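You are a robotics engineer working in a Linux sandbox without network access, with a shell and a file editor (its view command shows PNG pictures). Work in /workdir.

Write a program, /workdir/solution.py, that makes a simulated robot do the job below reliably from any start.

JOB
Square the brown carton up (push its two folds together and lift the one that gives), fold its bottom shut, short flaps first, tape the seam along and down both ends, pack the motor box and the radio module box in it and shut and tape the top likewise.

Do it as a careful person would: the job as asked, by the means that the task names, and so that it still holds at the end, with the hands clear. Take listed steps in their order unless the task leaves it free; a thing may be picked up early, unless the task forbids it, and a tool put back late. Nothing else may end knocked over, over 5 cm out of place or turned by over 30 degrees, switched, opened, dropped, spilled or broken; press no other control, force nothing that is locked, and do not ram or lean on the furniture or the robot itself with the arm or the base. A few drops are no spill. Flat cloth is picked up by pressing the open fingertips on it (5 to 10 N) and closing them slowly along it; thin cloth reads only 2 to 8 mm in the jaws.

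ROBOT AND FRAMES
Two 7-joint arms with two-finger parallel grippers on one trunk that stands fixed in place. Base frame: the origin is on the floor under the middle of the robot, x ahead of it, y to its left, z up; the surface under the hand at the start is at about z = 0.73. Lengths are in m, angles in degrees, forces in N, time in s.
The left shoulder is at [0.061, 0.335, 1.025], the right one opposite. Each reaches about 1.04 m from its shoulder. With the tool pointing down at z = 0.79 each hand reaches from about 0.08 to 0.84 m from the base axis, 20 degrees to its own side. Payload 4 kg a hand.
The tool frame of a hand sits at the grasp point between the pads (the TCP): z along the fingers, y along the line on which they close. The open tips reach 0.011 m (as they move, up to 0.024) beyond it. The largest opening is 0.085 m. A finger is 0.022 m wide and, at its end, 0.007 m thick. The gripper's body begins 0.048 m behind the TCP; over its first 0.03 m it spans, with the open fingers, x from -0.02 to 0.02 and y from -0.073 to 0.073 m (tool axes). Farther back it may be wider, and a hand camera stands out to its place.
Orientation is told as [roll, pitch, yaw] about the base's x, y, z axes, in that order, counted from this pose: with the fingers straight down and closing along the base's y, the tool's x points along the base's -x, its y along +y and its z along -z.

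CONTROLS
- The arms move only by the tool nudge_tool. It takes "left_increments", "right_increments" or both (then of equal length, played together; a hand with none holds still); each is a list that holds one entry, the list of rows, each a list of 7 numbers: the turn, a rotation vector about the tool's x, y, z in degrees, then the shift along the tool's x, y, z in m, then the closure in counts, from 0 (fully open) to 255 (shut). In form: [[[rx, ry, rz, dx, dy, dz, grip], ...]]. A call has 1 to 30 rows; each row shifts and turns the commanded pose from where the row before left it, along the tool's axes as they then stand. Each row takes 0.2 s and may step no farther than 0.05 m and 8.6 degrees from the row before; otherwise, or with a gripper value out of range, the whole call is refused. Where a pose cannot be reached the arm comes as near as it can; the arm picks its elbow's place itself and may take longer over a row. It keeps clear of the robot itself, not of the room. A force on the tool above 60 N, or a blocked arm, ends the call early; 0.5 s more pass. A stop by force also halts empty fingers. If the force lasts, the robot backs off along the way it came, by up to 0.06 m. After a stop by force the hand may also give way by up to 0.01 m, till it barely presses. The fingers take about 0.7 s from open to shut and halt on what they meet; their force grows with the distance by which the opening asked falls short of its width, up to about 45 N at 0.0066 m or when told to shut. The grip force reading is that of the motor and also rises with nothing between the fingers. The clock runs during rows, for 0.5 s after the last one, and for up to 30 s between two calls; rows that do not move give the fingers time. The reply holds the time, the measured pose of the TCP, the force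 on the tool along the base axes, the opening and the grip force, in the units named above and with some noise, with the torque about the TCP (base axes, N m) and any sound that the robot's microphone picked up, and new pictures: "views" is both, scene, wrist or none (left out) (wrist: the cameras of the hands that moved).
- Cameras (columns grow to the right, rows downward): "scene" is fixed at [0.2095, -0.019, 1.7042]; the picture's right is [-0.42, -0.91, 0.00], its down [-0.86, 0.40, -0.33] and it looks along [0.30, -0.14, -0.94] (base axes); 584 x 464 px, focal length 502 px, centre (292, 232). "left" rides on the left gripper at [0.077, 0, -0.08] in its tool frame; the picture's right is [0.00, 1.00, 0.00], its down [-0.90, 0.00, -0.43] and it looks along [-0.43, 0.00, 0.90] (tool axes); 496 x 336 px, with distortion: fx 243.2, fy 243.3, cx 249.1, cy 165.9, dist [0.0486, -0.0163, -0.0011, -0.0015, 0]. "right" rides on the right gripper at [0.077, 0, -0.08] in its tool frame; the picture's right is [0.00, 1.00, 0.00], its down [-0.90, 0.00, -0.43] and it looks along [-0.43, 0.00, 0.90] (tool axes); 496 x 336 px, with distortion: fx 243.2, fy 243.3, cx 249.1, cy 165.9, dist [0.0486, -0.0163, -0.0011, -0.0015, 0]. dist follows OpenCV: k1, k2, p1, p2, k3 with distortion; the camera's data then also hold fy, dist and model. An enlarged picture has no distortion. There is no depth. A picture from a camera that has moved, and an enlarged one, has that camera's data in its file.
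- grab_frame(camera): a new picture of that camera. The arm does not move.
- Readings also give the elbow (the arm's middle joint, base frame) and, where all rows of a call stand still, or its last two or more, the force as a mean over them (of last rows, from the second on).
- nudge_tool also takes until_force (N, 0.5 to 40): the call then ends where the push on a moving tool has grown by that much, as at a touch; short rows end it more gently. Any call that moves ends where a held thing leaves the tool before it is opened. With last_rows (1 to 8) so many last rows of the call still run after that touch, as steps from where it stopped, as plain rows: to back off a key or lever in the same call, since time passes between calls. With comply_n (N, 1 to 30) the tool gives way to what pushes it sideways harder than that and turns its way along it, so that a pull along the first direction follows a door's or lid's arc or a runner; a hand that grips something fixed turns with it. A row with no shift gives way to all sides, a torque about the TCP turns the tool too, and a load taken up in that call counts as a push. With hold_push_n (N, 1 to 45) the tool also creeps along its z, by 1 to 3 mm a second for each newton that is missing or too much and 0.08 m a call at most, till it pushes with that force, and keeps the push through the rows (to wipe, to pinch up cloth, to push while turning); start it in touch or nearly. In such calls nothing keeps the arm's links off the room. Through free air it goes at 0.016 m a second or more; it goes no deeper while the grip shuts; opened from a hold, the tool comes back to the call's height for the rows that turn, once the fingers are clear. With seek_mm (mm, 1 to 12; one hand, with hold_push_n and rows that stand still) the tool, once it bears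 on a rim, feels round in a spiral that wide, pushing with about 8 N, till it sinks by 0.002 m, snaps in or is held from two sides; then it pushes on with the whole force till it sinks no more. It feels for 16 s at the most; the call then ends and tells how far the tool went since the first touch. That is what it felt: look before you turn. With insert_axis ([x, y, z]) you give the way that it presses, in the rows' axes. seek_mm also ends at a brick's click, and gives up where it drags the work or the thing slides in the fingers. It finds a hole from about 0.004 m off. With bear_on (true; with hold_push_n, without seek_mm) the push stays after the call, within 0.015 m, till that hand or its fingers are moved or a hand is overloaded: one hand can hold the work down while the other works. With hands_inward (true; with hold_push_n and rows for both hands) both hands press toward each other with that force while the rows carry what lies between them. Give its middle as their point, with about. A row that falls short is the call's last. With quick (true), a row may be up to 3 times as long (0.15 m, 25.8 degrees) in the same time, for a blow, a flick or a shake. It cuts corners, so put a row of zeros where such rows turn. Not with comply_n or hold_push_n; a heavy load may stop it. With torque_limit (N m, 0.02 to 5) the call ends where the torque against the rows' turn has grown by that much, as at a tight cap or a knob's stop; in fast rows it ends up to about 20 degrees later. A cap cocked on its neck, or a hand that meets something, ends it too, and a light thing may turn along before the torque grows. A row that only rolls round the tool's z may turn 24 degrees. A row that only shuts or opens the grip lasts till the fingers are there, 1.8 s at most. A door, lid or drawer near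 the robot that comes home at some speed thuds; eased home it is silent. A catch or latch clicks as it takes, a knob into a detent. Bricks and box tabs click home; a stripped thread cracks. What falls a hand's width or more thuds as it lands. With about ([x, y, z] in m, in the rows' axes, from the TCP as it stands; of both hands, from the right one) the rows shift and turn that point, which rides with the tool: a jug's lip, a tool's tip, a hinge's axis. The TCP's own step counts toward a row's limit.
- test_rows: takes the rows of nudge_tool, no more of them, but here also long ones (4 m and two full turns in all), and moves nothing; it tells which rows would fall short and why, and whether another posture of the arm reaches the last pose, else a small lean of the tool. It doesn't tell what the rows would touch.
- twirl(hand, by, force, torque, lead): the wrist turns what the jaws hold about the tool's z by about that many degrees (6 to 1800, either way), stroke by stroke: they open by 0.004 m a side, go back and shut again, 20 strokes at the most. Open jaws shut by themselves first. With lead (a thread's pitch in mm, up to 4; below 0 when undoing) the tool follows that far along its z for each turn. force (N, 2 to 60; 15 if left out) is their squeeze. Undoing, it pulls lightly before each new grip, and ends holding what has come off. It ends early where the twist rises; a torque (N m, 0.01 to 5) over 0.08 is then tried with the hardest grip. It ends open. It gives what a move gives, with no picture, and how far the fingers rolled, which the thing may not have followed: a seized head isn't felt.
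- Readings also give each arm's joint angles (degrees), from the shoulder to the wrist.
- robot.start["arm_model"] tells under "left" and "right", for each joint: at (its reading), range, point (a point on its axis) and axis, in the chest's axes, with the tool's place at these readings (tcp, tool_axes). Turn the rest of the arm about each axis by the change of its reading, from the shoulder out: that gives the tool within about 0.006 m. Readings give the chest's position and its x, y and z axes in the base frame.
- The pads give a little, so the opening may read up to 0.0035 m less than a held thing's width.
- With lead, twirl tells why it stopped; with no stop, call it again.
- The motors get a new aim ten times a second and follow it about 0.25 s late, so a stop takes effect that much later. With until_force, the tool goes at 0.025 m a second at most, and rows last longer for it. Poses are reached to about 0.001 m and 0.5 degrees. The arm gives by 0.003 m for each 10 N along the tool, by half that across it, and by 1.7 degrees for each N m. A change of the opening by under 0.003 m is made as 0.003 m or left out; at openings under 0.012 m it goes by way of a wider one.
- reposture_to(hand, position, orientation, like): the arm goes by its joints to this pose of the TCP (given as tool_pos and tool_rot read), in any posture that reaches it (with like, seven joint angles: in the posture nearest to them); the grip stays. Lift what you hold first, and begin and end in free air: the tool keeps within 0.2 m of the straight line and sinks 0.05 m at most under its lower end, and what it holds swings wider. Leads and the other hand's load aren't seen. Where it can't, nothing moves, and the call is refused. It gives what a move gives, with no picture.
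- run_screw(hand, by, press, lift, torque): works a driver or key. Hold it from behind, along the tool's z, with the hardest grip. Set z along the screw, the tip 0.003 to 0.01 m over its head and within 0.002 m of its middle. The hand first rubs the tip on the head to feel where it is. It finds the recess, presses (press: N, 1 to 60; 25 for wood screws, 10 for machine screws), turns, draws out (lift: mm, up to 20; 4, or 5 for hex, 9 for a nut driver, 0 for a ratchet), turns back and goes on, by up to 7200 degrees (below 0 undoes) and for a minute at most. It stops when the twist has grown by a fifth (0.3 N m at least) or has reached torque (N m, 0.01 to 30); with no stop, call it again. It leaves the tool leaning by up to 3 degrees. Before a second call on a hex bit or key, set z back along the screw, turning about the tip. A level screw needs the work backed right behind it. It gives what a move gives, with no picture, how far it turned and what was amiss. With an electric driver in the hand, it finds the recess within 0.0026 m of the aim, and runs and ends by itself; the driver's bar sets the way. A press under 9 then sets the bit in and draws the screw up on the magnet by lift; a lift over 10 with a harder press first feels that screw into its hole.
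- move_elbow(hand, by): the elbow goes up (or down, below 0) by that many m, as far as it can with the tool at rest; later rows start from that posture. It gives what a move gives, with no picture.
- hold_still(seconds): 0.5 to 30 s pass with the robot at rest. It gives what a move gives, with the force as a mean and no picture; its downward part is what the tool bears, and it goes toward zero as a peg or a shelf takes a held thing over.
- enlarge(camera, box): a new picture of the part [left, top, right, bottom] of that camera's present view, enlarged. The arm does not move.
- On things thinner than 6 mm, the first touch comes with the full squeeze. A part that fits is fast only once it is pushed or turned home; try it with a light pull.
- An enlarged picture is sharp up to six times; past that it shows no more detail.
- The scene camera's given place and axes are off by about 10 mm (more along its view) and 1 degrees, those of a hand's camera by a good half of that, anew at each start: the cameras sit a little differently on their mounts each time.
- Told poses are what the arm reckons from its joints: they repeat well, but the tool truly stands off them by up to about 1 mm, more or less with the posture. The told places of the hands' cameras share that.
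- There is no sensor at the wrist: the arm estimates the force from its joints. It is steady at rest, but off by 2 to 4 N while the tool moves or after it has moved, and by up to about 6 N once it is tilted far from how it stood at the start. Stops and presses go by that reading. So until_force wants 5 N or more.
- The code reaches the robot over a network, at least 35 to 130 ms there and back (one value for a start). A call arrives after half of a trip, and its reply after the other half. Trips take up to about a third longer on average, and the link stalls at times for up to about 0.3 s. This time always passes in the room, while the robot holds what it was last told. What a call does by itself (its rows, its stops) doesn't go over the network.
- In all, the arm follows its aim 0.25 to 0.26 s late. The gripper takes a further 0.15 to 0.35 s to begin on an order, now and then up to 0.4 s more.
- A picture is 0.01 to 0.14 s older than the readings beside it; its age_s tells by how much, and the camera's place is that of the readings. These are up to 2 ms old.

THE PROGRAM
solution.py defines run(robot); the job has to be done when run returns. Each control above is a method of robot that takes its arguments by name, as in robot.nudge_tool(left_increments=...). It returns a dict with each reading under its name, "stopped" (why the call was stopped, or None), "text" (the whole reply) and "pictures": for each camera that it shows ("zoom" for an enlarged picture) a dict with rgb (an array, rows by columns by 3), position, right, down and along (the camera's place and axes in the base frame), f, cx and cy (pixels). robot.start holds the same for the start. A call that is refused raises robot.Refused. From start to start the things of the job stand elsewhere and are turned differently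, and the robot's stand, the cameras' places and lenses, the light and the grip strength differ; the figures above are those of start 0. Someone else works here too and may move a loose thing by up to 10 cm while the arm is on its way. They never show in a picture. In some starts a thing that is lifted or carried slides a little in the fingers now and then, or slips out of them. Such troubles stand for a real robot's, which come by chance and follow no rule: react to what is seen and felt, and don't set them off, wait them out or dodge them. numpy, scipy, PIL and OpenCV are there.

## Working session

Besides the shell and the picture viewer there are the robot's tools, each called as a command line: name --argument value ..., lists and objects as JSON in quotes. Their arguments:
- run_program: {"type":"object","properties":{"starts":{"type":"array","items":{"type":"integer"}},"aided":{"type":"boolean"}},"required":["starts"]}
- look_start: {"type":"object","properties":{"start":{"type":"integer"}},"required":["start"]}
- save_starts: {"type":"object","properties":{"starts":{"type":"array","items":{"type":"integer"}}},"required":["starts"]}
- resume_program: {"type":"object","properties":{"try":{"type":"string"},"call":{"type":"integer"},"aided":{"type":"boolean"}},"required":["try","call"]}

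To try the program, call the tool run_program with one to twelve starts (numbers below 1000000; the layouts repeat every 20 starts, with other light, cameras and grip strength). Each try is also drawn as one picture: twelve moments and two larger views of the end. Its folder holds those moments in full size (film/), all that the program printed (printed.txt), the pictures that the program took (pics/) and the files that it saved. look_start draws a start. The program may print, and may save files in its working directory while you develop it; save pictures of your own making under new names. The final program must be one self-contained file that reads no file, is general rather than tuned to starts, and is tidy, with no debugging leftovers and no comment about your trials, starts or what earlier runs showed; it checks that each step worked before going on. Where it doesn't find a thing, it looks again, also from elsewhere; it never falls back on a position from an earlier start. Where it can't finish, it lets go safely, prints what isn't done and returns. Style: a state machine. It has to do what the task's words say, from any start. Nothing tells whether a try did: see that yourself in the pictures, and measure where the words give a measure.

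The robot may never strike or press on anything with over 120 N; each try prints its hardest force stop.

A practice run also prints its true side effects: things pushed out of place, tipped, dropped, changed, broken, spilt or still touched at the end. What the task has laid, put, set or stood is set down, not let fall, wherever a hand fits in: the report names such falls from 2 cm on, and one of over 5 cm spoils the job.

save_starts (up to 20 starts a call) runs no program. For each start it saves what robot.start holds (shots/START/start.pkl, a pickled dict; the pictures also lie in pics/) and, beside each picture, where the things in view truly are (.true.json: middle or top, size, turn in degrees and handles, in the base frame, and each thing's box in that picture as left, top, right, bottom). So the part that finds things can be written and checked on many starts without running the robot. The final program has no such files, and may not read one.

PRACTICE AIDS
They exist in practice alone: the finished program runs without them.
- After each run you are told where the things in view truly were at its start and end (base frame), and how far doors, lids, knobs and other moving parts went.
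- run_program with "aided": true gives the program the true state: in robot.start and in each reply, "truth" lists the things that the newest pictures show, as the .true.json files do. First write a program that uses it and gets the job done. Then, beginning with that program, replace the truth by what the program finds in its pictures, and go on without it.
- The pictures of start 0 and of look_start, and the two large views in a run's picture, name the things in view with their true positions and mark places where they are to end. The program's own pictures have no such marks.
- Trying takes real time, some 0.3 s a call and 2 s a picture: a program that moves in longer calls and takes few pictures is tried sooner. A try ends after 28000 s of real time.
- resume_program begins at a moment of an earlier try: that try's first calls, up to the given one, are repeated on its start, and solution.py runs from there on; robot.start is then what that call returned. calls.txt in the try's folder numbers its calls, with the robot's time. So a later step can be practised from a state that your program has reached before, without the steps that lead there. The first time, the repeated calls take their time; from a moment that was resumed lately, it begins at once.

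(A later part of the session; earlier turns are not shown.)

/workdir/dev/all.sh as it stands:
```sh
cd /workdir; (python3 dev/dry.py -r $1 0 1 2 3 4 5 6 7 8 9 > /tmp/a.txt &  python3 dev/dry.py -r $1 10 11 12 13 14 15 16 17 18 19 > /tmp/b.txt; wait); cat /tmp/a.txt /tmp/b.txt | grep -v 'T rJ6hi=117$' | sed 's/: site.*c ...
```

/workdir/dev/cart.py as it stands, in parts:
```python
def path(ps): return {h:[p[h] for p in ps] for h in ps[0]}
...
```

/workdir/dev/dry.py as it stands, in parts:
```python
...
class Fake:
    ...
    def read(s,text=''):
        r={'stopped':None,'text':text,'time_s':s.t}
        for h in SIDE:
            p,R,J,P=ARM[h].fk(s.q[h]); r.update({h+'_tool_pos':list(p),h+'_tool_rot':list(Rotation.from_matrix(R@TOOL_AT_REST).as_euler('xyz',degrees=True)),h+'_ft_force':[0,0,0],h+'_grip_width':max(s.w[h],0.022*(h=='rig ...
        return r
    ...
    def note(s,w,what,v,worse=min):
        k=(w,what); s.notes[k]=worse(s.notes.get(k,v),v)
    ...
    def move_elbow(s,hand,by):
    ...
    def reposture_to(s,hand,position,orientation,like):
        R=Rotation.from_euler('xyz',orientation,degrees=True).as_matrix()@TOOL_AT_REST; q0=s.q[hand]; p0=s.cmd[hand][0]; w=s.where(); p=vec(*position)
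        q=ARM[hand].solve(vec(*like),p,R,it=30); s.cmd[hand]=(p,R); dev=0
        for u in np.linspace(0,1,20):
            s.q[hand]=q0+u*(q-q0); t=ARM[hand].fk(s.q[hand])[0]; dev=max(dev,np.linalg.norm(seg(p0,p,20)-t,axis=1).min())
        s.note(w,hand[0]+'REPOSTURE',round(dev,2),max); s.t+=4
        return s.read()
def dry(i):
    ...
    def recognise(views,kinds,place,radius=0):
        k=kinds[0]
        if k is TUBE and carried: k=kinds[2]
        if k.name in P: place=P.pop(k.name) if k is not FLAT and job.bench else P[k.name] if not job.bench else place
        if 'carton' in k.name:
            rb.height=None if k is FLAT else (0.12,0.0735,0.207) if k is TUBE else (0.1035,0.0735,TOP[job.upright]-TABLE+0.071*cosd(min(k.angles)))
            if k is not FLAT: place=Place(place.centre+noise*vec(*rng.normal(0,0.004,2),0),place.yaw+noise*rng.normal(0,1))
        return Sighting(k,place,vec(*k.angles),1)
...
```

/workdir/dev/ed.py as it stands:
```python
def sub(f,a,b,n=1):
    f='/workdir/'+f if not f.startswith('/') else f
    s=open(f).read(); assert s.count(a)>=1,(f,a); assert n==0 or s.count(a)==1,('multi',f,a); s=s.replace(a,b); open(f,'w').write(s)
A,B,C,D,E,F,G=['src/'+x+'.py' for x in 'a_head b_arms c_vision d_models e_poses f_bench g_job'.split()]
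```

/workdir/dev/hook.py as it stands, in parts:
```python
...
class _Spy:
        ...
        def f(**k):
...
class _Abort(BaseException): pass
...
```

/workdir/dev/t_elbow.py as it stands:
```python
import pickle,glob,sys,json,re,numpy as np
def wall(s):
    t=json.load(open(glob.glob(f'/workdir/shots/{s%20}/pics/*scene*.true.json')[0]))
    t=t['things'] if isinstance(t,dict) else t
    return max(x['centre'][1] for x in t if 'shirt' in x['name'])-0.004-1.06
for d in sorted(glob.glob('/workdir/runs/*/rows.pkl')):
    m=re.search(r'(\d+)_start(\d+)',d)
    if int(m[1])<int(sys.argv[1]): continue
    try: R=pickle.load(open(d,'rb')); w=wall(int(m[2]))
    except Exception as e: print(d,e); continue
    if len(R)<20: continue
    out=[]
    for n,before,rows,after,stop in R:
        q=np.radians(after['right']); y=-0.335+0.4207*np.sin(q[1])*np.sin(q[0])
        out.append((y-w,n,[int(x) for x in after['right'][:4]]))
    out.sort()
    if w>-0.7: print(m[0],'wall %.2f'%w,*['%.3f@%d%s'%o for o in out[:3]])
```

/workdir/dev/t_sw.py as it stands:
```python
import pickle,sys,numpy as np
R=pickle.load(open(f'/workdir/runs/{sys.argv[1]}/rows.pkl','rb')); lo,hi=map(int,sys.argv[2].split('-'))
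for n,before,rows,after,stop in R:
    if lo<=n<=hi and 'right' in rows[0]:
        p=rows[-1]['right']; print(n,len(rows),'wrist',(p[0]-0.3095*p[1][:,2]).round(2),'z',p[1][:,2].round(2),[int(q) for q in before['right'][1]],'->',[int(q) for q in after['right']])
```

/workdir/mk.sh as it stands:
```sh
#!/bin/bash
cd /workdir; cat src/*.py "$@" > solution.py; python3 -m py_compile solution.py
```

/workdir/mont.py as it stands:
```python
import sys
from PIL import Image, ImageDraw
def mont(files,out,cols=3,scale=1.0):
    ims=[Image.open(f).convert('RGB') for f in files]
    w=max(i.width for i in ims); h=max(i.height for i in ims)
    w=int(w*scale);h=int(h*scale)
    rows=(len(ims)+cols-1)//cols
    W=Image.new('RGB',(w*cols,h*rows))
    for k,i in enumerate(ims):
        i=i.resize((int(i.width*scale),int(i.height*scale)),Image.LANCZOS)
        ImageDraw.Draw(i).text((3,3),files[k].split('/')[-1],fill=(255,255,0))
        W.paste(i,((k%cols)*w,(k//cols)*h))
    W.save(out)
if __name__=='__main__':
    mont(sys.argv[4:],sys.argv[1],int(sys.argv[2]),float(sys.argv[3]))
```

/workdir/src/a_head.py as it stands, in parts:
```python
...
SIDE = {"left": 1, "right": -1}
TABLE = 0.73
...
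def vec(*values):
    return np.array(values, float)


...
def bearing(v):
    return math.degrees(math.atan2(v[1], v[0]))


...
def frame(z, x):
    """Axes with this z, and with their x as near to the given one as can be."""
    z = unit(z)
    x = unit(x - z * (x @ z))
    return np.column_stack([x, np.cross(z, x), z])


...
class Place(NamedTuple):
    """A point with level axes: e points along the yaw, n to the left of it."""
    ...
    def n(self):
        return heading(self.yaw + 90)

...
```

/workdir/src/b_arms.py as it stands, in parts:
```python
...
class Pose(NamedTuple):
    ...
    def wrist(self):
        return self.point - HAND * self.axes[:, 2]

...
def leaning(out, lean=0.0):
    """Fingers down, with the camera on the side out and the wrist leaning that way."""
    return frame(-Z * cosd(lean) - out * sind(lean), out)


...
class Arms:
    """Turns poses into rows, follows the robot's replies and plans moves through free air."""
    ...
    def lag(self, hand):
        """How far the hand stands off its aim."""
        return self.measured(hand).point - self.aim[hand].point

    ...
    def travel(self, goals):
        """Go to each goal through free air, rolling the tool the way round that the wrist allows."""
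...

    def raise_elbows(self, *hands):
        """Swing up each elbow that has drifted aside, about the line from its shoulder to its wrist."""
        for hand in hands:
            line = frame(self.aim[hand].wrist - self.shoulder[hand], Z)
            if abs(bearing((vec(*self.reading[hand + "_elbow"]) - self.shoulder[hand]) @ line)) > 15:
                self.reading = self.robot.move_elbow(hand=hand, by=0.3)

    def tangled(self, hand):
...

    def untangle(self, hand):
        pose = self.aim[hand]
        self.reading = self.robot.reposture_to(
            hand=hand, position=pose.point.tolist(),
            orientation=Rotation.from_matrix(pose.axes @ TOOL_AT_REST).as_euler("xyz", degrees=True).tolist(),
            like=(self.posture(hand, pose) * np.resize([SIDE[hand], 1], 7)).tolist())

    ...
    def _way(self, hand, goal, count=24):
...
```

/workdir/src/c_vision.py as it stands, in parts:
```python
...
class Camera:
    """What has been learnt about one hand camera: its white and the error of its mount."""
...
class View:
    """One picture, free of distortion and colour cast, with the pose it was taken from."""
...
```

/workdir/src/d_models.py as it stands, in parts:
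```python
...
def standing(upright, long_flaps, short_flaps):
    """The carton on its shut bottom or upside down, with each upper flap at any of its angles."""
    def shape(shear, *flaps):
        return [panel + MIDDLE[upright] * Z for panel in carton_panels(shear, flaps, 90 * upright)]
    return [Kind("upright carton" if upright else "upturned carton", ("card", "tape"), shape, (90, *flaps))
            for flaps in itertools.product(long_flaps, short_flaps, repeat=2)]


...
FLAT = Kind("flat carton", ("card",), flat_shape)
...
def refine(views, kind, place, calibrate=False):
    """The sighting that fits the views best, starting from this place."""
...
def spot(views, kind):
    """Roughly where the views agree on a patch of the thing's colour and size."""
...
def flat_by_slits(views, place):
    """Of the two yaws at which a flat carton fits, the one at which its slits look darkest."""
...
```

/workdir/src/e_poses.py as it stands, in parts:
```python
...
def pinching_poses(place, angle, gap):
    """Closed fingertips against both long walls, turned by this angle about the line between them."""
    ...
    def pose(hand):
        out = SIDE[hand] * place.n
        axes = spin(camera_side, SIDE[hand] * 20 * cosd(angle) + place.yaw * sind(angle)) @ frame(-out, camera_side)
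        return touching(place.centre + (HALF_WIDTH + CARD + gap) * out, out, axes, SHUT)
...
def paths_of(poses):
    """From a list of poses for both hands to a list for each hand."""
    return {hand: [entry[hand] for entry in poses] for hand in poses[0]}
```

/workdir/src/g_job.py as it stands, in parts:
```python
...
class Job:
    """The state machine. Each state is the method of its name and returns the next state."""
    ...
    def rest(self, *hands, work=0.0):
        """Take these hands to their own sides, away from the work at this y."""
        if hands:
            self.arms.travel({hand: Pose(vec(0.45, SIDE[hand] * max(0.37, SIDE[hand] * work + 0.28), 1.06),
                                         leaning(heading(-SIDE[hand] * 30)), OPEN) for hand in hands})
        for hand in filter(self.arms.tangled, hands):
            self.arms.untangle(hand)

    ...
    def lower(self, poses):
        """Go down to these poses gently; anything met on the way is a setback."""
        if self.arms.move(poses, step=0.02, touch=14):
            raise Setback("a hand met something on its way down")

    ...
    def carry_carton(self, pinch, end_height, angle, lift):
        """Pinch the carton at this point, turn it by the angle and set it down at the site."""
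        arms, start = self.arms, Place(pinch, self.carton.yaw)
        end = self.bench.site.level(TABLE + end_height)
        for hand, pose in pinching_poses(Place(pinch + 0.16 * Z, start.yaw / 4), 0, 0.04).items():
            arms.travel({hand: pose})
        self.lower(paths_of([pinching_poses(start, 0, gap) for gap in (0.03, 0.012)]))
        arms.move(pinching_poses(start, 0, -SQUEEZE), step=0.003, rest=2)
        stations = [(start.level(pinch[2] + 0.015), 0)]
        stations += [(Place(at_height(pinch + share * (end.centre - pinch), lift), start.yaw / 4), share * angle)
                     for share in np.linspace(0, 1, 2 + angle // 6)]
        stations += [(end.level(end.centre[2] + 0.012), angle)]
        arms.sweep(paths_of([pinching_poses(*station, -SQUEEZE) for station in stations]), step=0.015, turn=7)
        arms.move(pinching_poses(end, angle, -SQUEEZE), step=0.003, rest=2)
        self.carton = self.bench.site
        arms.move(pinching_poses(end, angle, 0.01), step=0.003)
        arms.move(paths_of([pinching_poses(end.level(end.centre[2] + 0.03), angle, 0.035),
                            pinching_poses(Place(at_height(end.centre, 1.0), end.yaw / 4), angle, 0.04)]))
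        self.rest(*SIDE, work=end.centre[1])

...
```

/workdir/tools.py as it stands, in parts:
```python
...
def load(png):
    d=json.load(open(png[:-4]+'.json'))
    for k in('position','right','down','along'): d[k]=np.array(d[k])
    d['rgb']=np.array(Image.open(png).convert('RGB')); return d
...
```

```bash
cd /workdir && python3 - <<'E'
exec(open('/workdir/dev/ed.py').read())
sub(G,'''            arms.travel({hand: pose})
        self.lower(paths_of([pinching_poses(start''','''            arms.travel({hand: pose._replace(axes=leaning(pose.axes[:, 0]))})
            arms.travel({hand: pose})
        self.lower(paths_of([pinching_poses(start''')
E
python3 dev/dry.py -v -r 3 7 9 2>&1 | grep "carry_carton.* r\[\|carry_carton.*elbow r\|wall" | cut -c1-150 | sed 's/  */ /g' | head -70
```

```text
stand:362/carry_carton:188/T r[-12, 14, -25, 97, -10, 73, -41]
stand:362/carry_carton:188/T r[-5, 8, -32, 107, 4, 65, -28]
stand:362/carry_carton:189/T r[-39, 14, -33, 115, -34, 62, 26]
stand:362/carry_carton:189/T r[-52, 34, -33, 123, -49, 68, 56]
stand:362/carry_carton:189/T elbow r [-45, 32, -24, 124, -51, 73, 59]
stand:362/carry_carton:190/lower:156 l[-19, 60, -23, 132, -91, 49, 101] r[-40, 59, -22, 125, -57, 51, 81]
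stand:362/carry_carton:191 l[-17, 60, -24, 132, -95, 48, 103] r[-38, 59, -24, 126, -60, 49, 82]
stand:362/carry_carton:196 l[-19, 45, -29, 133, -88, 49, 84] r[-40, 45, -26, 129, -59, 56, 72]
stand:362/carry_carton:196 elbow r [-34, 43, -18, 129, -61, 61, 75]
stand:362/carry_carton:196 l[-17, 42, -15, 125, -71, 65, 56] r[-26, 43, -19, 124, -63, 64, 53]
stand:362/carry_carton:196 l[-21, 48, -10, 117, -61, 76, 35] r[-18, 49, -19, 118, -67, 67, 34]
stand:362/carry_carton:196 elbow r [-16, 49, -16, 118, -68, 69, 35]
stand:362/carry_carton:196 l[-28, 58, -1, 108, -56, 94, 5] r[-7, 60, -21, 116, -86, 69, 10]
stand:362/carry_carton:196 elbow r [-1, 58, -13, 116, -88, 76, 11]
stand:362/carry_carton:196 l[-31, 64, 3, 106, -57, 97, -5] r[2, 66, -16, 115, -100, 74, 3]
stand:362/carry_carton:196 elbow r [5, 65, -13, 115, -101, 78, 2]
stand:362/carry_carton:197 l[-31, 66, 3, 105, -57, 97, -5] r[5, 67, -12, 114, -100, 78, 3]
stand:362/carry_carton:199 l[-33, 66, 4, 104, -55, 98, -5] r[3, 67, -11, 115, -98, 79, 3]
stand:362/carry_carton:200 l[-35, 51, 5, 104, -54, 108, -17] r[0, 48, -12, 122, -95, 79, -8]
stand:362/carry_carton:202/rest:129/T l[-34, 31, 4, 96, -42, 95, 7] r[-6, 21, 0, 114, -61, 71, -2]
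stand:362/carry_carton:202/rest:129/T l[-29, 20, 1, 89, -24, 86, 28] r[-6, 13, 3, 99, -29, 74, 11]
stand:362/carry_carton:202/rest:129/T l[-19, 13, -3, 87, 0, 78, 46] r[-4, 11, 1, 90, 0, 77, 36]
turn:556/carry_carton:188/T r[45, 33, 22, 70, -29, 78, -52]
turn:556/carry_carton:188/T r[54, 34, 20, 71, -11, 75, -33]
turn:556/carry_carton:189/T r[26, 24, 3, 101, -51, 50, 10]
turn:556/carry_carton:189/T r[4, 36, -9, 114, -86, 62, 58]
turn:556/carry_carton:190/lower:156 l[-36, 59, -1, 108, -56, 75, 79] r[7, 60, -9, 106, -90, 60, 76]
turn:556/carry_carton:191 l[-35, 59, -2, 110, -57, 73, 79] r[9, 60, -10, 106, -92, 59, 76]
turn:556/carry_carton:196 l[-33, 48, -2, 107, -53, 81, 68] r[9, 48, -11, 113, -95, 57, 70]
turn:556/carry_carton:196 l[-27, 57, 3, 96, -51, 96, 29] r[6, 57, -12, 103, -84, 68, 27]
turn:556/carry_carton:196 l[-26, 63, 7, 99, -57, 103, 4] r[2, 64, -16, 108, -93, 73, 8]
turn:556/carry_carton:196 elbow r [4, 64, -13, 108, -94, 76, 8]
turn:556/carry_carton:196 l[-25, 62, 15, 111, -64, 102, -20] r[3, 63, -18, 121, -110, 73, -10]
turn:556/carry_carton:196 elbow r [6, 62, -13, 122, -111, 77, -12]
turn:556/carry_carton:196 l[-19, 54, 25, 119, -67, 99, -53] r[5, 52, -18, 126, -117, 61, -49]
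turn:556/carry_carton:196 elbow r [7, 51, -15, 126, -117, 64, -50]
turn:556/carry_carton:196 l[-14, 49, 25, 113, -61, 96, -97] r[3, 48, -20, 117, -96, 52, -103]
turn:556/carry_carton:196 elbow r [5, 47, -17, 118, -97, 54, -104]
turn:556/carry_carton:196 l[-20, 58, 18, 114, -64, 87, -90] r[5, 59, -15, 113, -95, 55, -97]
turn:556/carry_carton:197 l[-21, 60, 17, 114, -64, 86, -89] r[6, 61, -15, 112, -95, 55, -95]
turn:556/carry_carton:199 l[-22, 60, 18, 112, -63, 87, -89] r[4, 60, -14, 113, -93, 56, -95]
turn:556/carry_carton:200 l[-21, 37, 23, 106, -54, 104, -111] r[0, 32, -15, 118, -85, 59, -122]
turn:556/carry_carton:202/rest:129/T l[-23, 29, 19, 101, -46, 96, -79] r[-5, 21, -11, 113, -62, 60, -99]
turn:556/carry_carton:202/rest:129/T l[-23, 22, 13, 96, -37, 90, -46] r[-10, 15, -10, 106, -41, 65, -69]
turn:556/carry_carton:202/rest:129/T l[-22, 18, 7, 91, -25, 84, -13] r[-14, 12, -12, 98, -23, 71, -34]
turn:556/carry_carton:202/rest:129/T l[-21, 15, 1, 88, -11, 80, 19] r[-17, 12, -15, 92, -6, 76, 4]
turn:556/carry_carton:202/rest:129/T l[-19, 13, -3, 87, 0, 78, 46] r[-20, 12, -17, 90, 3, 77, 31]
stand:362/carry_carton:188/T r[5, 26, -10, 77, -11, 78, -45]
stand:362/carry_carton:188/T r[13, 20, -15, 91, 5, 69, -30]
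stand:362/carry_carton:189/T r[-20, 20, -23, 105, -36, 59, 17]
stand:362/carry_carton:189/T r[-37, 38, -30, 112, -56, 65, 49]
stand:362/carry_carton:189/T elbow r [-31, 36, -22, 112, -59, 70, 52]
stand:362/carry_carton:190/lower:156 l[-15, 57, -9, 111, -71, 64, 75] r[-28, 59, -21, 116, -68, 54, 76]
stand:362/carry_carton:191 l[-13, 57, -11, 112, -74, 63, 76] r[-26, 59, -23, 116, -70, 52, 77]
stand:362/carry_carton:196 l[-14, 45, -11, 115, -73, 65, 67] r[-26, 47, -24, 116, -66, 58, 64]
stand:362/carry_carton:196 elbow r [-22, 45, -18, 116, -69, 62, 66]
stand:362/carry_carton:196 l[-13, 51, -7, 101, -64, 81, 27] r[-15, 51, -15, 103, -64, 73, 26]
stand:362/carry_carton:196 l[-17, 60, -4, 100, -68, 92, -2] r[-13, 60, -15, 103, -74, 79, -2]
stand:362/carry_carton:196 l[-18, 64, -1, 105, -71, 91, -9] r[-11, 66, -15, 102, -81, 77, -12]
stand:362/carry_carton:196 elbow r [-10, 66, -13, 102, -82, 79, -12]
stand:362/carry_carton:197 l[-18, 66, -1, 104, -71, 91, -8] r[-10, 67, -12, 101, -82, 79, -11]
stand:362/carry_carton:199 l[-20, 66, 0, 104, -70, 92, -8] r[-11, 67, -12, 101, -80, 80, -12]
stand:362/carry_carton:200 l[-22, 51, 0, 104, -68, 99, -22] r[-15, 51, -12, 107, -78, 84, -22]
stand:362/carry_carton:202/rest:129/T l[-22, 29, 4, 99, -50, 87, 0] r[-18, 28, -4, 102, -53, 77, -4]
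stand:362/carry_carton:202/rest:129/T l[-16, 17, 3, 93, -28, 80, 18] r[-16, 17, -3, 94, -27, 76, 12]
stand:362/carry_carton:202/rest:129/T l[-7, 11, -1, 90, 0, 77, 35] r[-11, 11, -6, 90, 1, 77, 34]
turn:556/carry_carton:188/T r[30, 36, 19, 64, -27, 84, -40]
turn:556/carry_carton:188/T r[39, 33, 17, 71, -9, 75, -18]
turn:556/carry_carton:189/T r[10, 30, 2, 90, -45, 64, 18]
turn:556/carry_carton:189/T r[-8, 43, -8, 97, -68, 74, 48]
```

```bash
cd /workdir && python3 - <<'E'
exec(open('/workdir/dev/ed.py').read())
sub(G,'''        for hand, pose in pinching_poses(Place(pinch + 0.16 * Z, start.yaw / 4), 0, 0.04).items():
            arms.travel({hand: pose._replace(axes=leaning(pose.axes[:, 0]))})
            arms.travel({hand: pose})
''','''        ready = pinching_poses(Place(pinch + 0.16 * Z, start.yaw / 4), 0, 0.04)
        arms.travel({"left": ready["left"]})
        arms.edge_in("right", ready["right"])
''')
sub(G,"self.arms.untangle(hand)","self.arms.reposture(hand)")
sub(B,'''    def raise_elbows(self, *hands):
        """Swing up each elbow that has drifted aside, about the line from its shoulder to its wrist."""
        for hand in hands:
            line = frame(self.aim[hand].wrist - self.shoulder[hand], Z)
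            if abs(bearing((vec(*self.reading[hand + "_elbow"]) - self.shoulder[hand]) @ line)) > 15:
                self.reading = self.robot.move_elbow(hand=hand, by=0.3)
''','''    def edge_in(self, hand, goal):
        """Travel in short legs and set the elbow upright after each, lest it drift out against a wall."""
        for pose in self._way(hand, goal)[::-4][::-1]:
            self.travel({hand: pose})
            if self.elbow_drift(hand) > 5:
                self.reposture(hand)

    def elbow_drift(self, hand):
        """The angle by which the elbow has swung aside, about the line from its shoulder to its wrist."""
        line = frame(self.aim[hand].wrist - self.shoulder[hand], Z)
        return abs(bearing((vec(*self.reading[hand + "_elbow"]) - self.shoulder[hand]) @ line))

    def raise_elbows(self, *hands):
        for hand in hands:
            if self.elbow_drift(hand) > 15:
                self.reading = self.robot.move_elbow(hand=hand, by=0.3)
''')
sub(B,'''    def untangle(self, hand):
        pose''','''    def reposture(self, hand):
        """Bring the arm into the posture that the moves are planned for, with the tool where it is."""
        pose''')
sub('dev/dry.py',"s.note(w,hand[0]+'REPOSTURE',round(dev,2),max); s.t+=4","dev>0.012 and s.note(w,hand[0]+'REPOSTURE',round(dev,3),max); s.t+=4")
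E
bash dev/all.sh 3 | grep "wall\|==\|REPOS\|carry_c" | tr '\n' ' ' | sed 's/== /\n/g' | sed 's/  */ /g' | cut -c1-900; python3 dev/dry.py -v -r 3 7 2>&1 | grep "pick_gun.* r\[\|pick_gun.*elbow r" | cut -c1-150 | sed 's/  */ /g' | head -24
```

```text
0 
1 
2 
3 
4 
5 
6 
7 tape:420/pick_gun:466/take:161/T rwall=57 tape:420/pick_gun:466/take:163 rwall=57 tape:420/pick_gun:466/take:164/lower:156 rwall=57 tape:420/pick_gun:466/take:166 rwall=57 tape:420/pick_gun:473/guide_gun:455 rwall=42 rleaf/cloth=4 put_gun_back:426/return_gun:529/guide_gun:455 rleaf/cloth=4 rwall=42 put_gun_back:426/return_gun:530/release:173 rwall=43 put_gun_back:426/return_gun:530/release:175 rwall=57 put_gun_back:426/return_gun:532 rwall=57 turn:556/carry_carton:197 lleaf/cloth=2 turn:556/carry_carton:199 lleaf/cloth=2 U.tape:420/pick_gun:466/take:161/T rwall=57 U.tape:420/pick_gun:466/take:163 rwall=57 U.tape:420/pick_gun:466/take:164/lower:156 rwall=57 U.tape:420/pick_gun:466/take:166 rwall=57 U.tape:420/pick_gun:473/guide_gun:455 rwall=42 rleaf/cloth=-2 U.put_gun_back:426/return_gun:529/guide_gun:455 rleaf/cloth=-2 rwall=42 U.put_gun_back:426/return_gun:530/release:173 rwall=43 U.
8 
9 
10 tape:420/pick_gun:460/T rwall=56 tape:420/pick_gun:466/take:161/T rwall=60 U.tape:420/pick_gun:460/T rwall=56 U.tape:420/pick_gun:466/take:161/T rwall=60 
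11 
12 
13 
14 
15 
16 
17 
18 
19 
tape:420/pick_gun:459/see_gun:434/T r[17, 27, 2, 73, -21, 83, -32]
tape:420/pick_gun:459/see_gun:434/T r[6, 23, -2, 81, -6, 79, 17]
tape:420/pick_gun:459/see_gun:434/T r[-3, 20, -5, 87, 5, 73, 59]
tape:420/pick_gun:459/see_gun:434/T r[-14, 20, -8, 92, 17, 64, 99]
tape:420/pick_gun:460/T r[-15, 20, 1, 96, 5, 58, 59]
tape:420/pick_gun:460/T r[-16, 22, 12, 99, -7, 55, 22]
tape:420/pick_gun:466/take:161/T r[-14, 39, 12, 87, -5, 65, 18]
tape:420/pick_gun:466/take:163 r[-14, 42, 12, 88, -5, 61, 19]
tape:420/pick_gun:466/take:164/lower:156 r[-15, 49, 11, 90, -7, 52, 19]
tape:420/pick_gun:466/take:166 r[-15, 49, 11, 90, -7, 52, 19]
tape:420/pick_gun:473/guide_gun:455 r[-7, 46, 11, 94, -6, 57, 13]
tape:420/pick_gun:473/guide_gun:455 r[2, 38, 9, 115, -7, 44, 7]
tape:420/pick_gun:473/guide_gun:455 r[16, 37, 6, 117, -10, 43, -2]
tape:420/pick_gun:473/guide_gun:455 r[29, 39, 3, 111, -13, 46, -13]
tape:420/pick_gun:473/guide_gun:455 r[42, 41, 1, 105, -15, 48, -24]
tape:420/pick_gun:473/guide_gun:455 r[11, 43, -18, 111, -34, 46, 8]
tape:420/pick_gun:473/guide_gun:455 r[-12, 64, -33, 113, -52, 49, 38]
tape:420/pick_gun:473/guide_gun:455 elbow r [0, 59, -14, 114, -64, 63, 49]
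tape:420/pick_gun:473/guide_gun:455 r[-6, 72, -23, 115, -76, 73, 56]
tape:420/pick_gun:473/guide_gun:455 elbow r [2, 69, -11, 115, -80, 85, 59]
U.tape:420/pick_gun:459/see_gun:434/T r[10, 26, -8, 80, -16, 77, -33]
U.tape:420/pick_gun:459/see_gun:434/T r[-2, 21, -13, 87, -2, 75, 15]
U.tape:420/pick_gun:459/see_gun:434/T r[-13, 18, -16, 93, 8, 70, 57]
U.tape:420/pick_gun:459/see_gun:434/T r[-25, 16, -19, 98, 20, 63, 98]
```

```bash
cd /workdir && cat > dev/x.py <<'E'
_MAXSET=2
def _fs(self): raise _Abort()
Job.fold_short=_fs
_rp=Arms.reposture
def _rp2(self,hand):
    t=self.reading['time_s']; q=self.reading[hand+'_joint angles']; d=self.elbow_drift(hand); _rp(self,hand)
    print('   rp',[int(x) for x in q],round(d),'->',round(self.elbow_drift(hand)),'dt',round(self.reading['time_s']-t,1),'lag',*[(1000*self.lag(h)).round(1) for h in SIDE],self.reading['text'][:100].replace('\n','|'))
Arms.reposture=_rp2
E
./mk.sh dev/hook.py dev/x.py
```

```text
(no output)
```

run_program --starts '[69,47]' --aided true

```text
start 69: the program ran to its end; ended at 261 s after 166 calls; force stops 0; side effects: none; picture: runs/092_start69/film.png
truly, at the start (base frame, m): brown carton middle [0.475, 0.038, 0.732], turned -99.0 degrees; motor box middle [0.573, 0.195, 0.75], turned -92.0 degrees; brown carton inside top [0.434, 0.045, 0.803], turned -99.0 degrees; radio module box middle [0.465, 0.263, 0.746], turned -168.0 degrees; brown carton back top flap middle [0.535, -0.114, 0.741], turned to 0.0 degrees (shut 90.0, open 0.0); brown carton back wall middle [0.452, -0.1, 0.741], turned to 178.0 degrees (shut 90.0, open 0.0); brown carton front top flap middle [0.558, 0.024, 0.732], turned to 0.0 degrees (shut 90.0, open 0.0); brown carton left top flap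 middle [0.559, 0.054, 0.738], turned to 0.0 degrees (shut 90.0, open 0.0); brown carton back bottom flap middle [0.369, -0.086, 0.741], turned to 0.0 degrees (shut 90.0, open 0.0); brown carton left wall middle [0.48, 0.068, 0.738], turned to 2.0 degrees (shut 90.0, open 0.0); folded orange t-shirt middle [0.54, 0.468, 0.761], turned -89.0 degrees; brown carton front bottom flap middle [0.392, 0.052, 0.732], turned to 0.0 degrees (shut 90.0, open 0.0); brown carton left bottom flap middle [0.401, 0.081, 0.738], turned to 0.0 degrees (shut 90.0, open 0.0); carton leaflet middle [0.839, 0.029, 0.863], turned -84.0 degrees; red tape gun middle [0.573, -0.449, 0.759], turned 9.0 degrees
truly, at the end (base frame, m): brown carton middle [0.472, 0.129, 0.849], turned -168.0 degrees; motor box middle [0.718, 0.505, 0.75], turned 0.0 degrees; radio module box middle [0.718, 0.383, 0.746], turned 90.0 degrees; brown carton back bottom flap middle [0.506, -0.01, 0.933], turned to 0.0 degrees (shut 90.0, open 0.0); brown carton front bottom flap middle [0.472, 0.129, 0.933], turned to 0.1 degrees (shut 90.0, open 0.0); brown carton left bottom flap middle [0.589, 0.081, 0.929], turned to 0.0 degrees (shut 90.0, open 0.0); brown carton back wall middle [0.506, -0.01, 0.849], turned to 88.8 degrees (shut 90.0, open 0.0); brown carton right bottom flap middle [0.39, 0.038, 0.929], turned to 0.3 degrees (shut 90.0, open 0.0); brown carton left wall middle [0.589, 0.081, 0.849], turned to 91.2 degrees (shut 90.0, open 0.0); brown carton right wall middle [0.39, 0.037, 0.849], turned to 91.2 degrees (shut 90.0, open 0.0); brown carton back top flap middle [0.506, -0.01, 0.765], turned to 0.1 degrees (shut 90.0, open 0.0); brown carton front top flap middle [0.472, 0.129, 0.765], turned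 to 0.1 degrees (shut 90.0, open 0.0); brown carton left top flap middle [0.589, 0.081, 0.769], turned to 0.0 degrees (shut 90.0, open 0.0); brown carton right top flap middle [0.39, 0.038, 0.769], turned to 0.1 degrees (shut 90.0, open 0.0); carton leaflet middle [0.839, 0.029, 0.863], turned -84.0 degrees; folded orange t-shirt middle [0.54, 0.468, 0.761], turned -89.0 degrees
truly, parts that move: brown carton back top flap turns from 90 (shut) to 0 (open) degrees: 0 at the start, 0 to 0.1 on the way, 0.1 at the end; brown carton back wall turns from 90 (shut) to 0 (open) degrees: 178 at the start, 45 to 178 on the way, 88.8 at the end; brown carton front top flap turns from 90 (shut) to 0 (open) degrees: 0 at the start, 0 to 0.1 on the way, 0.1 at the end; brown carton left top flap turns from 90 (shut) to 0 (open) degrees: 0 at the start, 0 to 0 on the way, 0 at the end; brown carton back bottom flap turns from 90 (shut) to 0 (open) degrees: 0 at the start, 0 to 0 on the way, 0 at the end; brown carton left wall turns from 90 (shut) to 0 (open) degrees: 2 at the start, 2 to 135 on the way, 91.2 at the end; brown carton front bottom flap turns from 90 (shut) to 0 (open) degrees: 0 at the start, 0 to 0.1 on the way, 0.1 at the end; brown carton left bottom flap turns from 90 (shut) to 0 (open) degrees: 0 at the start, 0 to 0 on the way, 0 at the end

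start 47: the program ran to its end; ended at 312 s after 188 calls; force stops 0; side effects: none; picture: runs/092_start47/film.png
truly, at the start (base frame, m): brown carton middle [0.328, -0.105, 0.732], turned -97.0 degrees; motor box middle [0.464, 0.113, 0.75], turned 70.0 degrees; brown carton inside top [0.286, -0.1, 0.803], turned -97.0 degrees; radio module box middle [0.311, 0.097, 0.746], turned -174.0 degrees; carton leaflet middle [0.644, -0.132, 0.863], turned -89.0 degrees; brown carton back top flap middle [0.395, -0.254, 0.741], turned to 0.0 degrees (shut 90.0, open 0.0); brown carton front top flap middle [0.411, -0.115, 0.732], turned to 0.0 degrees (shut 90.0, open 0.0); brown carton back wall middle [0.311, -0.244, 0.741], turned to 178.0 degrees (shut 90.0, open 0.0); brown carton left top flap middle [0.411, -0.085, 0.738], turned to 0.0 degrees (shut 90.0, open 0.0); brown carton left wall middle [0.332, -0.075, 0.738], turned to 2.0 degrees (shut 90.0, open 0.0); red tape gun middle [0.517, -0.495, 0.759], turned -7.0 degrees; brown carton back bottom flap middle [0.228, -0.234, 0.741], turned to 0.0 degrees (shut 90.0, open 0.0); brown carton front bottom flap middle [0.245, -0.095, 0.732], turned to 0.0 degrees (shut 90.0, open 0.0); brown carton left bottom flap middle [0.252, -0.066, 0.738], turned to 0.0 degrees (shut 90.0, open 0.0); folded orange t-shirt middle [0.39, 0.418, 0.761], turned -89.0 degrees; folded orange t-shirt middle [0.393, 0.422, 0.74], turned -91.0 degrees
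truly, at the end (base frame, m): brown carton middle [0.414, 0.241, 0.849], turned -178.0 degrees; motor box middle [0.57, 0.339, 0.75], turned 90.0 degrees; brown carton inside top [0.417, 0.17, 0.891], turned -178.0 degrees; radio module box middle [0.57, 0.459, 0.746], turned -180.0 degrees; brown carton back bottom flap middle [0.424, 0.098, 0.933], turned to 0.0 degrees (shut 90.0, open 0.0); brown carton front bottom flap middle [0.414, 0.241, 0.933], turned to 0.1 degrees (shut 90.0, open 0.0); brown carton left bottom flap middle [0.521, 0.174, 0.929], turned to 0.0 degrees (shut 90.0, open 0.0); brown carton back wall middle [0.424, 0.098, 0.849], turned to 88.3 degrees (shut 90.0, open 0.0); brown carton right bottom flap middle [0.317, 0.165, 0.929], turned to 0.3 degrees (shut 90.0, open 0.0); brown carton left wall middle [0.521, 0.174, 0.849], turned to 91.7 degrees (shut 90.0, open 0.0); brown carton right wall middle [0.317, 0.165, 0.849], turned to 91.7 degrees (shut 90.0, open 0.0); brown carton back top flap middle [0.424, 0.098, 0.765], turned to 0.0 degrees (shut 90.0, open 0.0); brown carton front top flap middle [0.414, 0.241, 0.765], turned to 0.1 degrees (shut 90.0, open 0.0); brown carton left top flap middle [0.521, 0.174, 0.769], turned to 0.0 degrees (shut 90.0, open 0.0); folded orange t-shirt middle [0.39, 0.418, 0.761], turned -89.0 degrees; carton leaflet middle [0.644, -0.132, 0.863], turned -89.0 degrees
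truly, parts that move: brown carton back top flap turns from 90 (shut) to 0 (open) degrees: 0 at the start, 0 to 0 on the way, 0 at the end; brown carton front top flap turns from 90 (shut) to 0 (open) degrees: 0 at the start, 0 to 0.1 on the way, 0.1 at the end; brown carton back wall turns from 90 (shut) to 0 (open) degrees: 178 at the start, 45 to 178 on the way, 88.3 at the end; brown carton left top flap turns from 90 (shut) to 0 (open) degrees: 0 at the start, 0 to 0 on the way, 0 at the end; brown carton left wall turns from 90 (shut) to 0 (open) degrees: 2 at the start, 2 to 135 on the way, 91.7 at the end; brown carton back bottom flap turns from 90 (shut) to 0 (open) degrees: 0 at the start, 0 to 0 on the way, 0 at the end; brown carton front bottom flap turns from 90 (shut) to 0 (open) degrees: 0 at the start, 0 to 0.1 on the way, 0.1 at the end; brown carton left bottom flap turns from 90 (shut) to 0 (open) degrees: 0 at the start, 0 to 0 on the way, 0 at the end
```

```bash
cd /workdir && grep -h " rp \|stop\|setback" runs/092_start*/log.txt | cut -c1-230; python3 dev/t_elbow.py 92; python3 dev/t_sw.py 092_start47 138-156
```

```text
   rp [-26, 21, -20, 98, -32, 80, -29] 9 -> 0 dt 1.7 lag [-0.6 -0.  -0. ] [ 0.4 -0.4  0.1] time_s: 267.8|left_tool_pos: [0.3516, 0.0584, 1.0017]|left_tool_rot: [69.9, -0.2, 179.7]|left_ft_for
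   rp [-43, 30, -15, 125, -51, 77, 64] 9 -> 1 dt 1.5 lag [-0.5  0.1 -0. ] [-0.1  0.  -0.4] time_s: 272.1|left_tool_pos: [0.3517, 0.0585, 1.0017]|left_tool_rot: [69.9, -0.2, 179.7]|left_ft_for
   rp [-9, 32, -13, 79, -34, 81, -39] 9 -> 1 dt 1.4 lag [ 0.7  0.1 -1. ] [-0.1  0.4 -0.1] time_s: 221.5|left_tool_pos: [0.4543, 0.131, 1.0007]|left_tool_rot: [70.2, 0.1, 179.9]|left_ft_force
   rp [-14, 30, -8, 98, -51, 76, 7] 5 -> 1 dt 1.1 lag [ 0.7 -0.  -1. ] [ 0.2  0.2 -0.2] time_s: 224.0|left_tool_pos: [0.4543, 0.1309, 1.0007]|left_tool_rot: [70.2, 0.1, 179.9]|left_ft_forc
   rp [-30, 36, -21, 113, -60, 69, 53] 14 -> 0 dt 1.8 lag [ 0.7 -0.  -1. ] [ 0.1 -0.2  0.3] time_s: 227.2|left_tool_pos: [0.4543, 0.1309, 1.0007]|left_tool_rot: [70.2, 0.1, 179.9]|left_ft_forc
092_start47 wall -0.64 0.128@168[-30, 56, -3, 129] 0.136@169[-29, 56, -4, 130] 0.160@166[-43, 30, -15, 125]
092_start69 wall -0.59 0.129@148[-30, 36, -21, 113] 0.180@150[-12, 56, -1, 115] 0.188@151[-11, 56, -2, 116]
138 5 wrist [ 0.4  -0.32  1.17] z [-0.03  0.42 -0.91] [-13, 23, -15, 87, -24, 84, -61] -> [-8, 21, -13, 121, -31, 42, -65]
139 4 wrist [ 0.38 -0.31  1.14] z [ 0.01  0.41 -0.91] [-8, 21, -13, 121, -31, 42, -65] -> [-7, 23, -14, 127, -36, 32, -65]
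142 5 wrist [ 0.38 -0.31  1.05] z [ 0.01  0.41 -0.91] [-7, 23, -14, 127, -36, 32, -65] -> [-14, 41, -24, 130, -43, 11, -53]
143 8 wrist [ 0.38 -0.3   1.04] z [ 0.01  0.41 -0.91] [-14, 41, -24, 130, -43, 11, -53] -> [-13, 43, -25, 130, -44, 9, -53]
144 5 wrist [ 0.38 -0.3   1.04] z [ 0.01  0.41 -0.91] [-13, 43, -25, 130, -44, 9, -53] -> [-13, 43, -25, 130, -44, 9, -53]
145 8 wrist [ 0.37 -0.52  1.19] z [ 0.01  0.41 -0.91] [-13, 43, -25, 130, -44, 9, -53] -> [-34, 20, -4, 115, -23, 57, -45]
149 25 wrist [ 0.37 -0.52  1.19] z [ 0.01  0.41 -0.91] [-34, 20, -3, 115, -23, 57, -45] -> [-34, 21, -3, 115, -23, 57, -45]
151 4 wrist [ 0.37 -0.52  1.28] z [ 0.01  0.41 -0.91] [-34, 21, -3, 115, -23, 57, -45] -> [-33, 12, -2, 106, -21, 74, -52]
152 5 wrist [ 0.49 -0.39  1.31] z [-0.19  0.48 -0.86] [-33, 12, -2, 106, -21, 74, -52] -> [-16, 20, -12, 91, -23, 84, -59]
153 4 wrist [ 0.51 -0.36  1.32] z [-0.23  0.49 -0.84] [-16, 20, -12, 91, -23, 84, -59] -> [-14, 22, -14, 86, -24, 86, -60]
156 3 wrist [ 0.51 -0.36  1.32] z [-0.23  0.49 -0.84] [-14, 22, -14, 86, -24, 86, -60] -> [-14, 22, -14, 86, -24, 86, -60]
```

```bash
cd /workdir && cat dev/pics.py; ls runs/090_start62/pics | grep png | tr '\n' ' ' | cut -c1-1500; grep grab runs/090_start62/calls.txt | awk '{printf "%s ",$1}' | cut -c1-400
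```

```text
import pickle,sys
from PIL import Image
sys.path.insert(0,'/workdir'); from mont import mont
# pics.py scale cols run:lo-hi ...
fs=[]
for a in sys.argv[3:]:
    run,r=a.split(':'); lo,hi=(list(map(int,r.split('-')))*2)[:2] if '-' in r else (int(r),int(r))
    for N,c,p in pickle.load(open(f'/workdir/runs/{run}/views.pkl','rb')):
        if lo<=N<=hi: f=f'/workdir/view/{run[4:]}_{N}{c[0]}.png'; Image.fromarray(p['rgb']).save(f); fs.append(f)
mont(fs,'/workdir/view/m.png',int(sys.argv[2]),float(sys.argv[1])); print(len(fs))
000_left.png 000_right.png 000_scene.png 010_left.png 011_right.png 013_left.png 014_right.png 020_left.png 024_left.png 028_left.png 031_left.png 041_left.png 054_left.png 062_right.png 065_right.png 069_right.png 072_right.png 075_right.png 078_right.png 086_left.png 090_left.png 092_left.png 096_left.png 110_left.png 115_left.png 117_left.png 121_left.png 135_left.png 136_right.png 141_left.png 142_right.png 144_left.png 145_right.png 152_left.png 153_right.png 158_left.png 159_right.png 182_left.png 183_right.png 185_left.png 186_right.png 211_left.png 212_right.png 214_left.png 215_right.png 226_left.png 227_right.png 238_left.png 239_right.png 242_left.png 243_right.png 251_left.png 252_right.png 263_left.png 264_right.png 268_left.png 269_right.png 283_left.png 284_right.png 292_right.png 294_right.png 297_right.png 299_right.png 302_right.png 304_right.png 318_left.png 319_right.png 360_right.png 377_right.png 383_left.png 384_right.png 387_left.png 388_right.png 391_left.png 392_right.png 419_left.png 420_right.png 422_left.png 423_right.png 428_left.png 434_left.png 437_left.png 439_left.png 442_left.png 452_right.png 464_left.png 465_right.png 470_left.png 477_left.png 481_left.png 483_left.png 486_left.png 492_right.png 505_left.png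 506_right.png 511_left.png 514_left.png 515_right.png 525_left.png 526_right.png 537_left.png 538_right.png 541_left.png 542_right.png 556_left.png 557_right.png 564_right.png 567_right.png 569_right.png 572_right.png 574_right.png 589
8 9 11 12 17 20 23 26 34 44 50 53 56 59 61 64 70 73 75 78 90 94 96 99 111 112 116 117 119 120 126 127 131 132 152 153 155 156 178 179 181 182 192 193 203 204 206 207 215 216 226 227 230 231 244 245 252 254 257 259 262 264 277 278 316 332 337 338 341 342 345 346 372 373 375 376 380 386 389 391 394 403 415 416 421 427 431 433 436 442 454 455 460 463 464 474 475 485 486 489 490 503 504 511 514 516 51
```

```bash
cd /workdir && python3 - <<'E'
import sys; sys.path.insert(0,'/workdir')
from mont import mont
mont([f'runs/090_start62/pics/{n}.png' for n in '211_left 212_right 226_left 227_right 238_left 239_right 251_left 252_right'.split()],'view/m.png',4,0.65)
E
```

```text
(no output)
```

View /workdir/view/m.png

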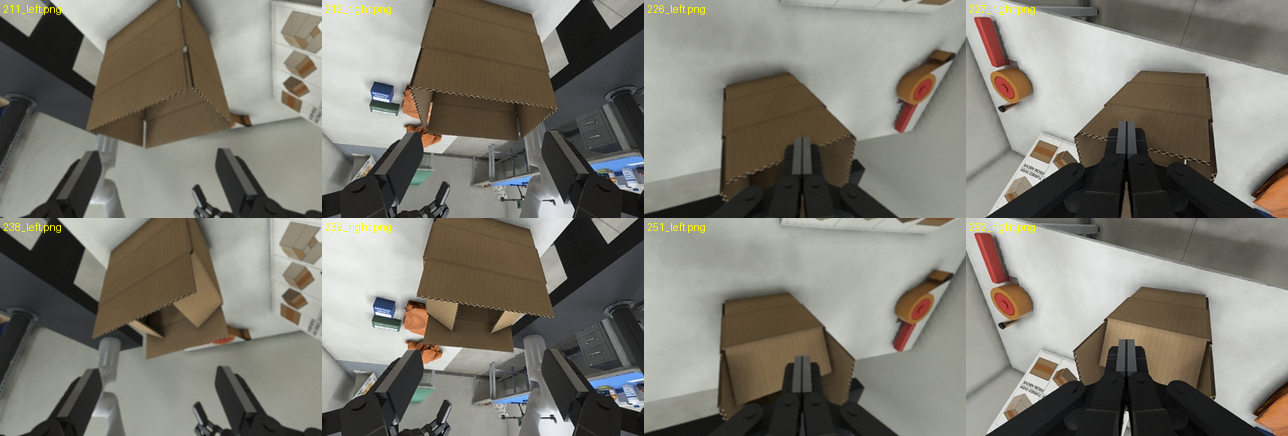

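```bash
cd /workdir && cat runs/090_start62/pics/238_left.json | cut -c1-500; echo; grep -h -A3 "^fold the long" runs/089*/log.txt | grep saw | cut -c1-170 | head -16; cat > dev/replay.py <<'E'
import sys,glob,json,os,pickle
from PIL import Image
exec(''.join(open(f).read() for f in sorted(glob.glob('/workdir/src/*.py'))))
np.set_printoptions(precision=3,suppress=True,linewidth=200)
class Replay:
    def __init__(s,run):
        s.d=f'/workdir/runs/{run}/pics/'; s.names=sorted(os.path.basename(f)[:-4] for f in glob.glob(s.d+'*.png') if not f.endswith('scene.png'))
        s.cams={h:Camera(s.pic('000_'+h)) for h in SIDE}
        v=[s.view(n) for n in s.names[2:18]]; views=v[:8]+v[10:14]
        flat=recognise(v[:4],[FLAT],spot(v[:4],FLAT)); s.flat=refine(views,FLAT,flat_by_slits(views,flat.place),calibrate=True); s.survey=v
    def pic(s,n):
        p=json.load(open(s.d+n+'.json')) if os.path.exists(s.d+n+'.json') else None
        p['rgb']=np.array(Image.open(s.d+n+'.png').convert('RGB')); return p
    def view(s,n): return View(s.pic(n),s.cams[n.split('_')[1]])
E
cat > /tmp/t.py <<'E'
exec(open('/workdir/dev/replay.py').read())
r=Replay('090_start62'); print(r.flat.score)
for ns in (('238_left','239_right'),('263_left','264_right')):
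    v=[r.view(n) for n in ns]; p=Place(vec(0.49,0.0,TABLE),14)
    s=recognise(v,standing(False,[0,45],[60,0]),p); print(s.place,s.angles,s.score)
    for k in standing(False,[0],[60,40,0]):
        x=refine(v,k,s.place); print('  ',k.angles,x.angles.round(),round(x.score,3))
E
python3 /tmp/t.py
```

```text
{"position": [0.5932, 0.225, 1.0972], "right": [0.9052, -0.4249, 0.0065], "down": [-0.2251, -0.4665, 0.8554], "along": [-0.3604, -0.7758, -0.5179], "f": 243.2, "cx": 249.1, "cy": 165.9, "fy": 243.3, "dist": [0.0486, -0.0163, -0.0011, -0.0015, 0], "model": "radial", "age_s": 0.034}

   [188] saw upturned carton [0.436 0.16 ] 4.3 [87. -2. 58.  0. 60.] q=0.88 moved 9 err [-1.  -0.3] -0.7 BBF-1 BTF0 BW93 FBF0 FTF1 LBF56 LTF0 LW87 RBF62 RTF0 RW87 (2.7s)
   [475] saw upright carton [0.427 0.16 ] 5.8 [91.  0. 61. -0. 61.] q=0.90 moved 1 err [-0.6  0.2] -0.2 BBF90 BTF1 BW91 FBF90 FTF1 LBF90 LTF60 LW89 RBF90 RTF60 RW89 (3.0s
   [240] saw upturned carton [ 0.474 -0.17 ] 6.3 [89.  1. 59. -2. 61.] q=0.87 moved 5 err [-0.1 -0.4] 0.3 BBF0 BTF1 BW91 FBF0 FTF0 LBF58 LTF0 LW89 RBF60 RTF0 RW89 (2.5s)
   [572] saw upright carton [ 0.469 -0.171] 5.7 [90.  1. 60. -1. 60.] q=0.95 moved 1 err [-0.7 -0.4] 0.7 BBF90 BTF0 BW90 FBF90 FTF1 LBF90 LTF60 LW90 RBF90 RTF59 RW90 (2.6
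   [191] saw upturned carton [0.495 0.062] 11.8 [88.  3. 60.  4. -0.] q=0.80 moved 7 err [-0.6  0.3] -0.2 BBF0 BTF1 BW92 FBF0 FTF0 LBF57 LTF0 LW88 RBF59 RTF0 RW88 (7.4s)
   [217] saw upturned carton [0.495 0.062] 11.6 [88.  3. 60.  4. -1.] q=0.82 moved 1 err [-0.9 -0.1] -0.4 BBF0 BTF0 BW92 FBF-0 FTF1 LBF61 LTF0 LW88 RBF62 RTF0 RW88 (2.7s)
   [242] saw upturned carton [0.495 0.063] 12.1 [87. -2. 60.  0. 60.] q=0.81 moved 0 err [-0.6  0.4] 0.1 BBF0 BTF1 BW93 FBF-0 FTF1 LBF64 LTF0 LW87 RBF64 RTF0 RW87 (7.6s)
   [536] saw upright carton [0.489 0.06 ] 13.9 [91.  1. 60.  0. 60.] q=0.93 moved 1 err [-0.6 -0.1] -0.1 BBF90 BTF1 BW91 FBF90 FTF0 LBF90 LTF59 LW89 RBF90 RTF59 RW89 (2.8
   [199] saw upturned carton [ 0.488 -0.069] 10.3 [86. -0. 60. -0. 60.] q=0.87 moved 2 err [-0.4  1.4] 1.3 BBF-0 BTF1 BW93 FBF0 FTF0 LBF60 LTF0 LW87 RBF57 RTF0 RW87 (2.8s
   [461] saw upright carton [ 0.489 -0.068] 10.5 [91.  1. 61.  0. 60.] q=0.95 moved 2 err [-0.1  0.5] -0.5 BBF90 BTF1 BW92 FBF90 FTF0 LBF90 LTF60 LW88 RBF90 RTF60 RW88 (2
   [211] saw upturned carton [0.487 0.025] 12.7 [88. -2. 60.  1. 60.] q=0.92 moved 8 err [0.3 2.1] -0.3 BBF0 BTF1 BW91 FBF-0 FTF0 LBF57 LTF0 LW89 RBF62 RTF0 RW89 (2.9s)
   [523] saw upright carton [0.479 0.022] 13.6 [90.  1. 60.  0. 60.] q=0.95 moved 1 err [0.1 1.2] -0.4 BBF90 BTF1 BW90 FBF90 FTF-0 LBF90 LTF60 LW90 RBF90 RTF59 RW90 (2.7s
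   [214] saw upturned carton [ 0.471 -0.012] 11.8 [87.  1. 60. -1. 60.] q=0.81 moved 6 err [-0.8 -0.1] -0.2 BBF0 BTF1 BW92 FBF0 FTF0 LBF61 LTF0 LW88 RBF57 RTF0 RW88 (2.8s
   [532] saw upright carton [ 0.48  -0.011] 13.7 [91.  2. 60. -0. 60.] q=0.93 moved 0 err [-0.4 -1.2] -0.3 BBF90 BTF1 BW91 FBF90 FTF0 LBF90 LTF57 LW89 RBF90 RTF60 RW89 (3
   [194] saw upturned carton [0.454 0.059] 14.0 [87. -0. 60.  0. 60.] q=0.91 moved 5 err [0.5 0.4] 0.0 BBF0 BTF0 BW93 FBF0 FTF0 LBF61 LTF0 LW87 RBF57 RTF0 RW87 (2.7s)
   [453] saw upright carton [0.461 0.061] 15.7 [92.  2. 60.  0. 60.] q=0.89 moved 0 err [ 0.7 -0.3] -0.3 BBF90 BTF1 BW92 FBF90 FTF0 LBF90 LTF58 LW88 RBF90 RTF60 RW88 (2.7
0.9211530309453159
Place(centre=array([0.494, 0.001, 0.73 ]), yaw=np.float64(10.257135637740978)) [89.16  -1.194 59.851  0.502 60.049] 0.9249394673123487
   (90, 0, 60, 0, 60) [89. -1. 60.  1. 60.] 0.92
   (90, 0, 60, 0, 40) [89. -1. 60.  1. 41.] 0.895
   (90, 0, 60, 0, 0) [89. -0. 60.  2. -1.] 0.808
   (90, 0, 40, 0, 60) [89. -1. 40.  1. 60.] 0.919
   (90, 0, 40, 0, 40) [89. -1. 40.  1. 41.] 0.9
   (90, 0, 40, 0, 0) [89. -0. 40.  2. -0.] 0.812
   (90, 0, 0, 0, 60) [89. -1.  7.  0. 60.] 0.905
   (90, 0, 0, 0, 40) [89. -1.  7.  1. 43.] 0.872
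   (90, 0, 0, 0, 0) [89.  1.  7.  2. -0.] 0.771
Place(centre=array([0.494, 0.001, 0.73 ]), yaw=np.float64(10.223127880403148)) [88.526 -1.141 59.623  0.279 60.268] 0.9287469287469288
   (90, 0, 60, 0, 60) [89. -1. 60.  0. 60.] 0.931
   (90, 0, 60, 0, 40) [89. -1. 60.  0. 50.] 0.921
   (90, 0, 60, 0, 0) [89.  0. 60.  2. -1.] 0.83
   (90, 0, 40, 0, 60) [89. -1. 40.  0. 60.] 0.934
   (90, 0, 40, 0, 40) [89. -1. 40.  0. 50.] 0.924
   (90, 0, 40, 0, 0) [89.  0. 40.  2. -1.] 0.831
   (90, 0, 0, 0, 60) [89. -1.  7.  0. 60.] 0.887
   (90, 0, 0, 0, 40) [89. -1.  7.  0. 40.] 0.871
   (90, 0, 0, 0, 0) [89.  1.  7.  2. -0.] 0.792
```

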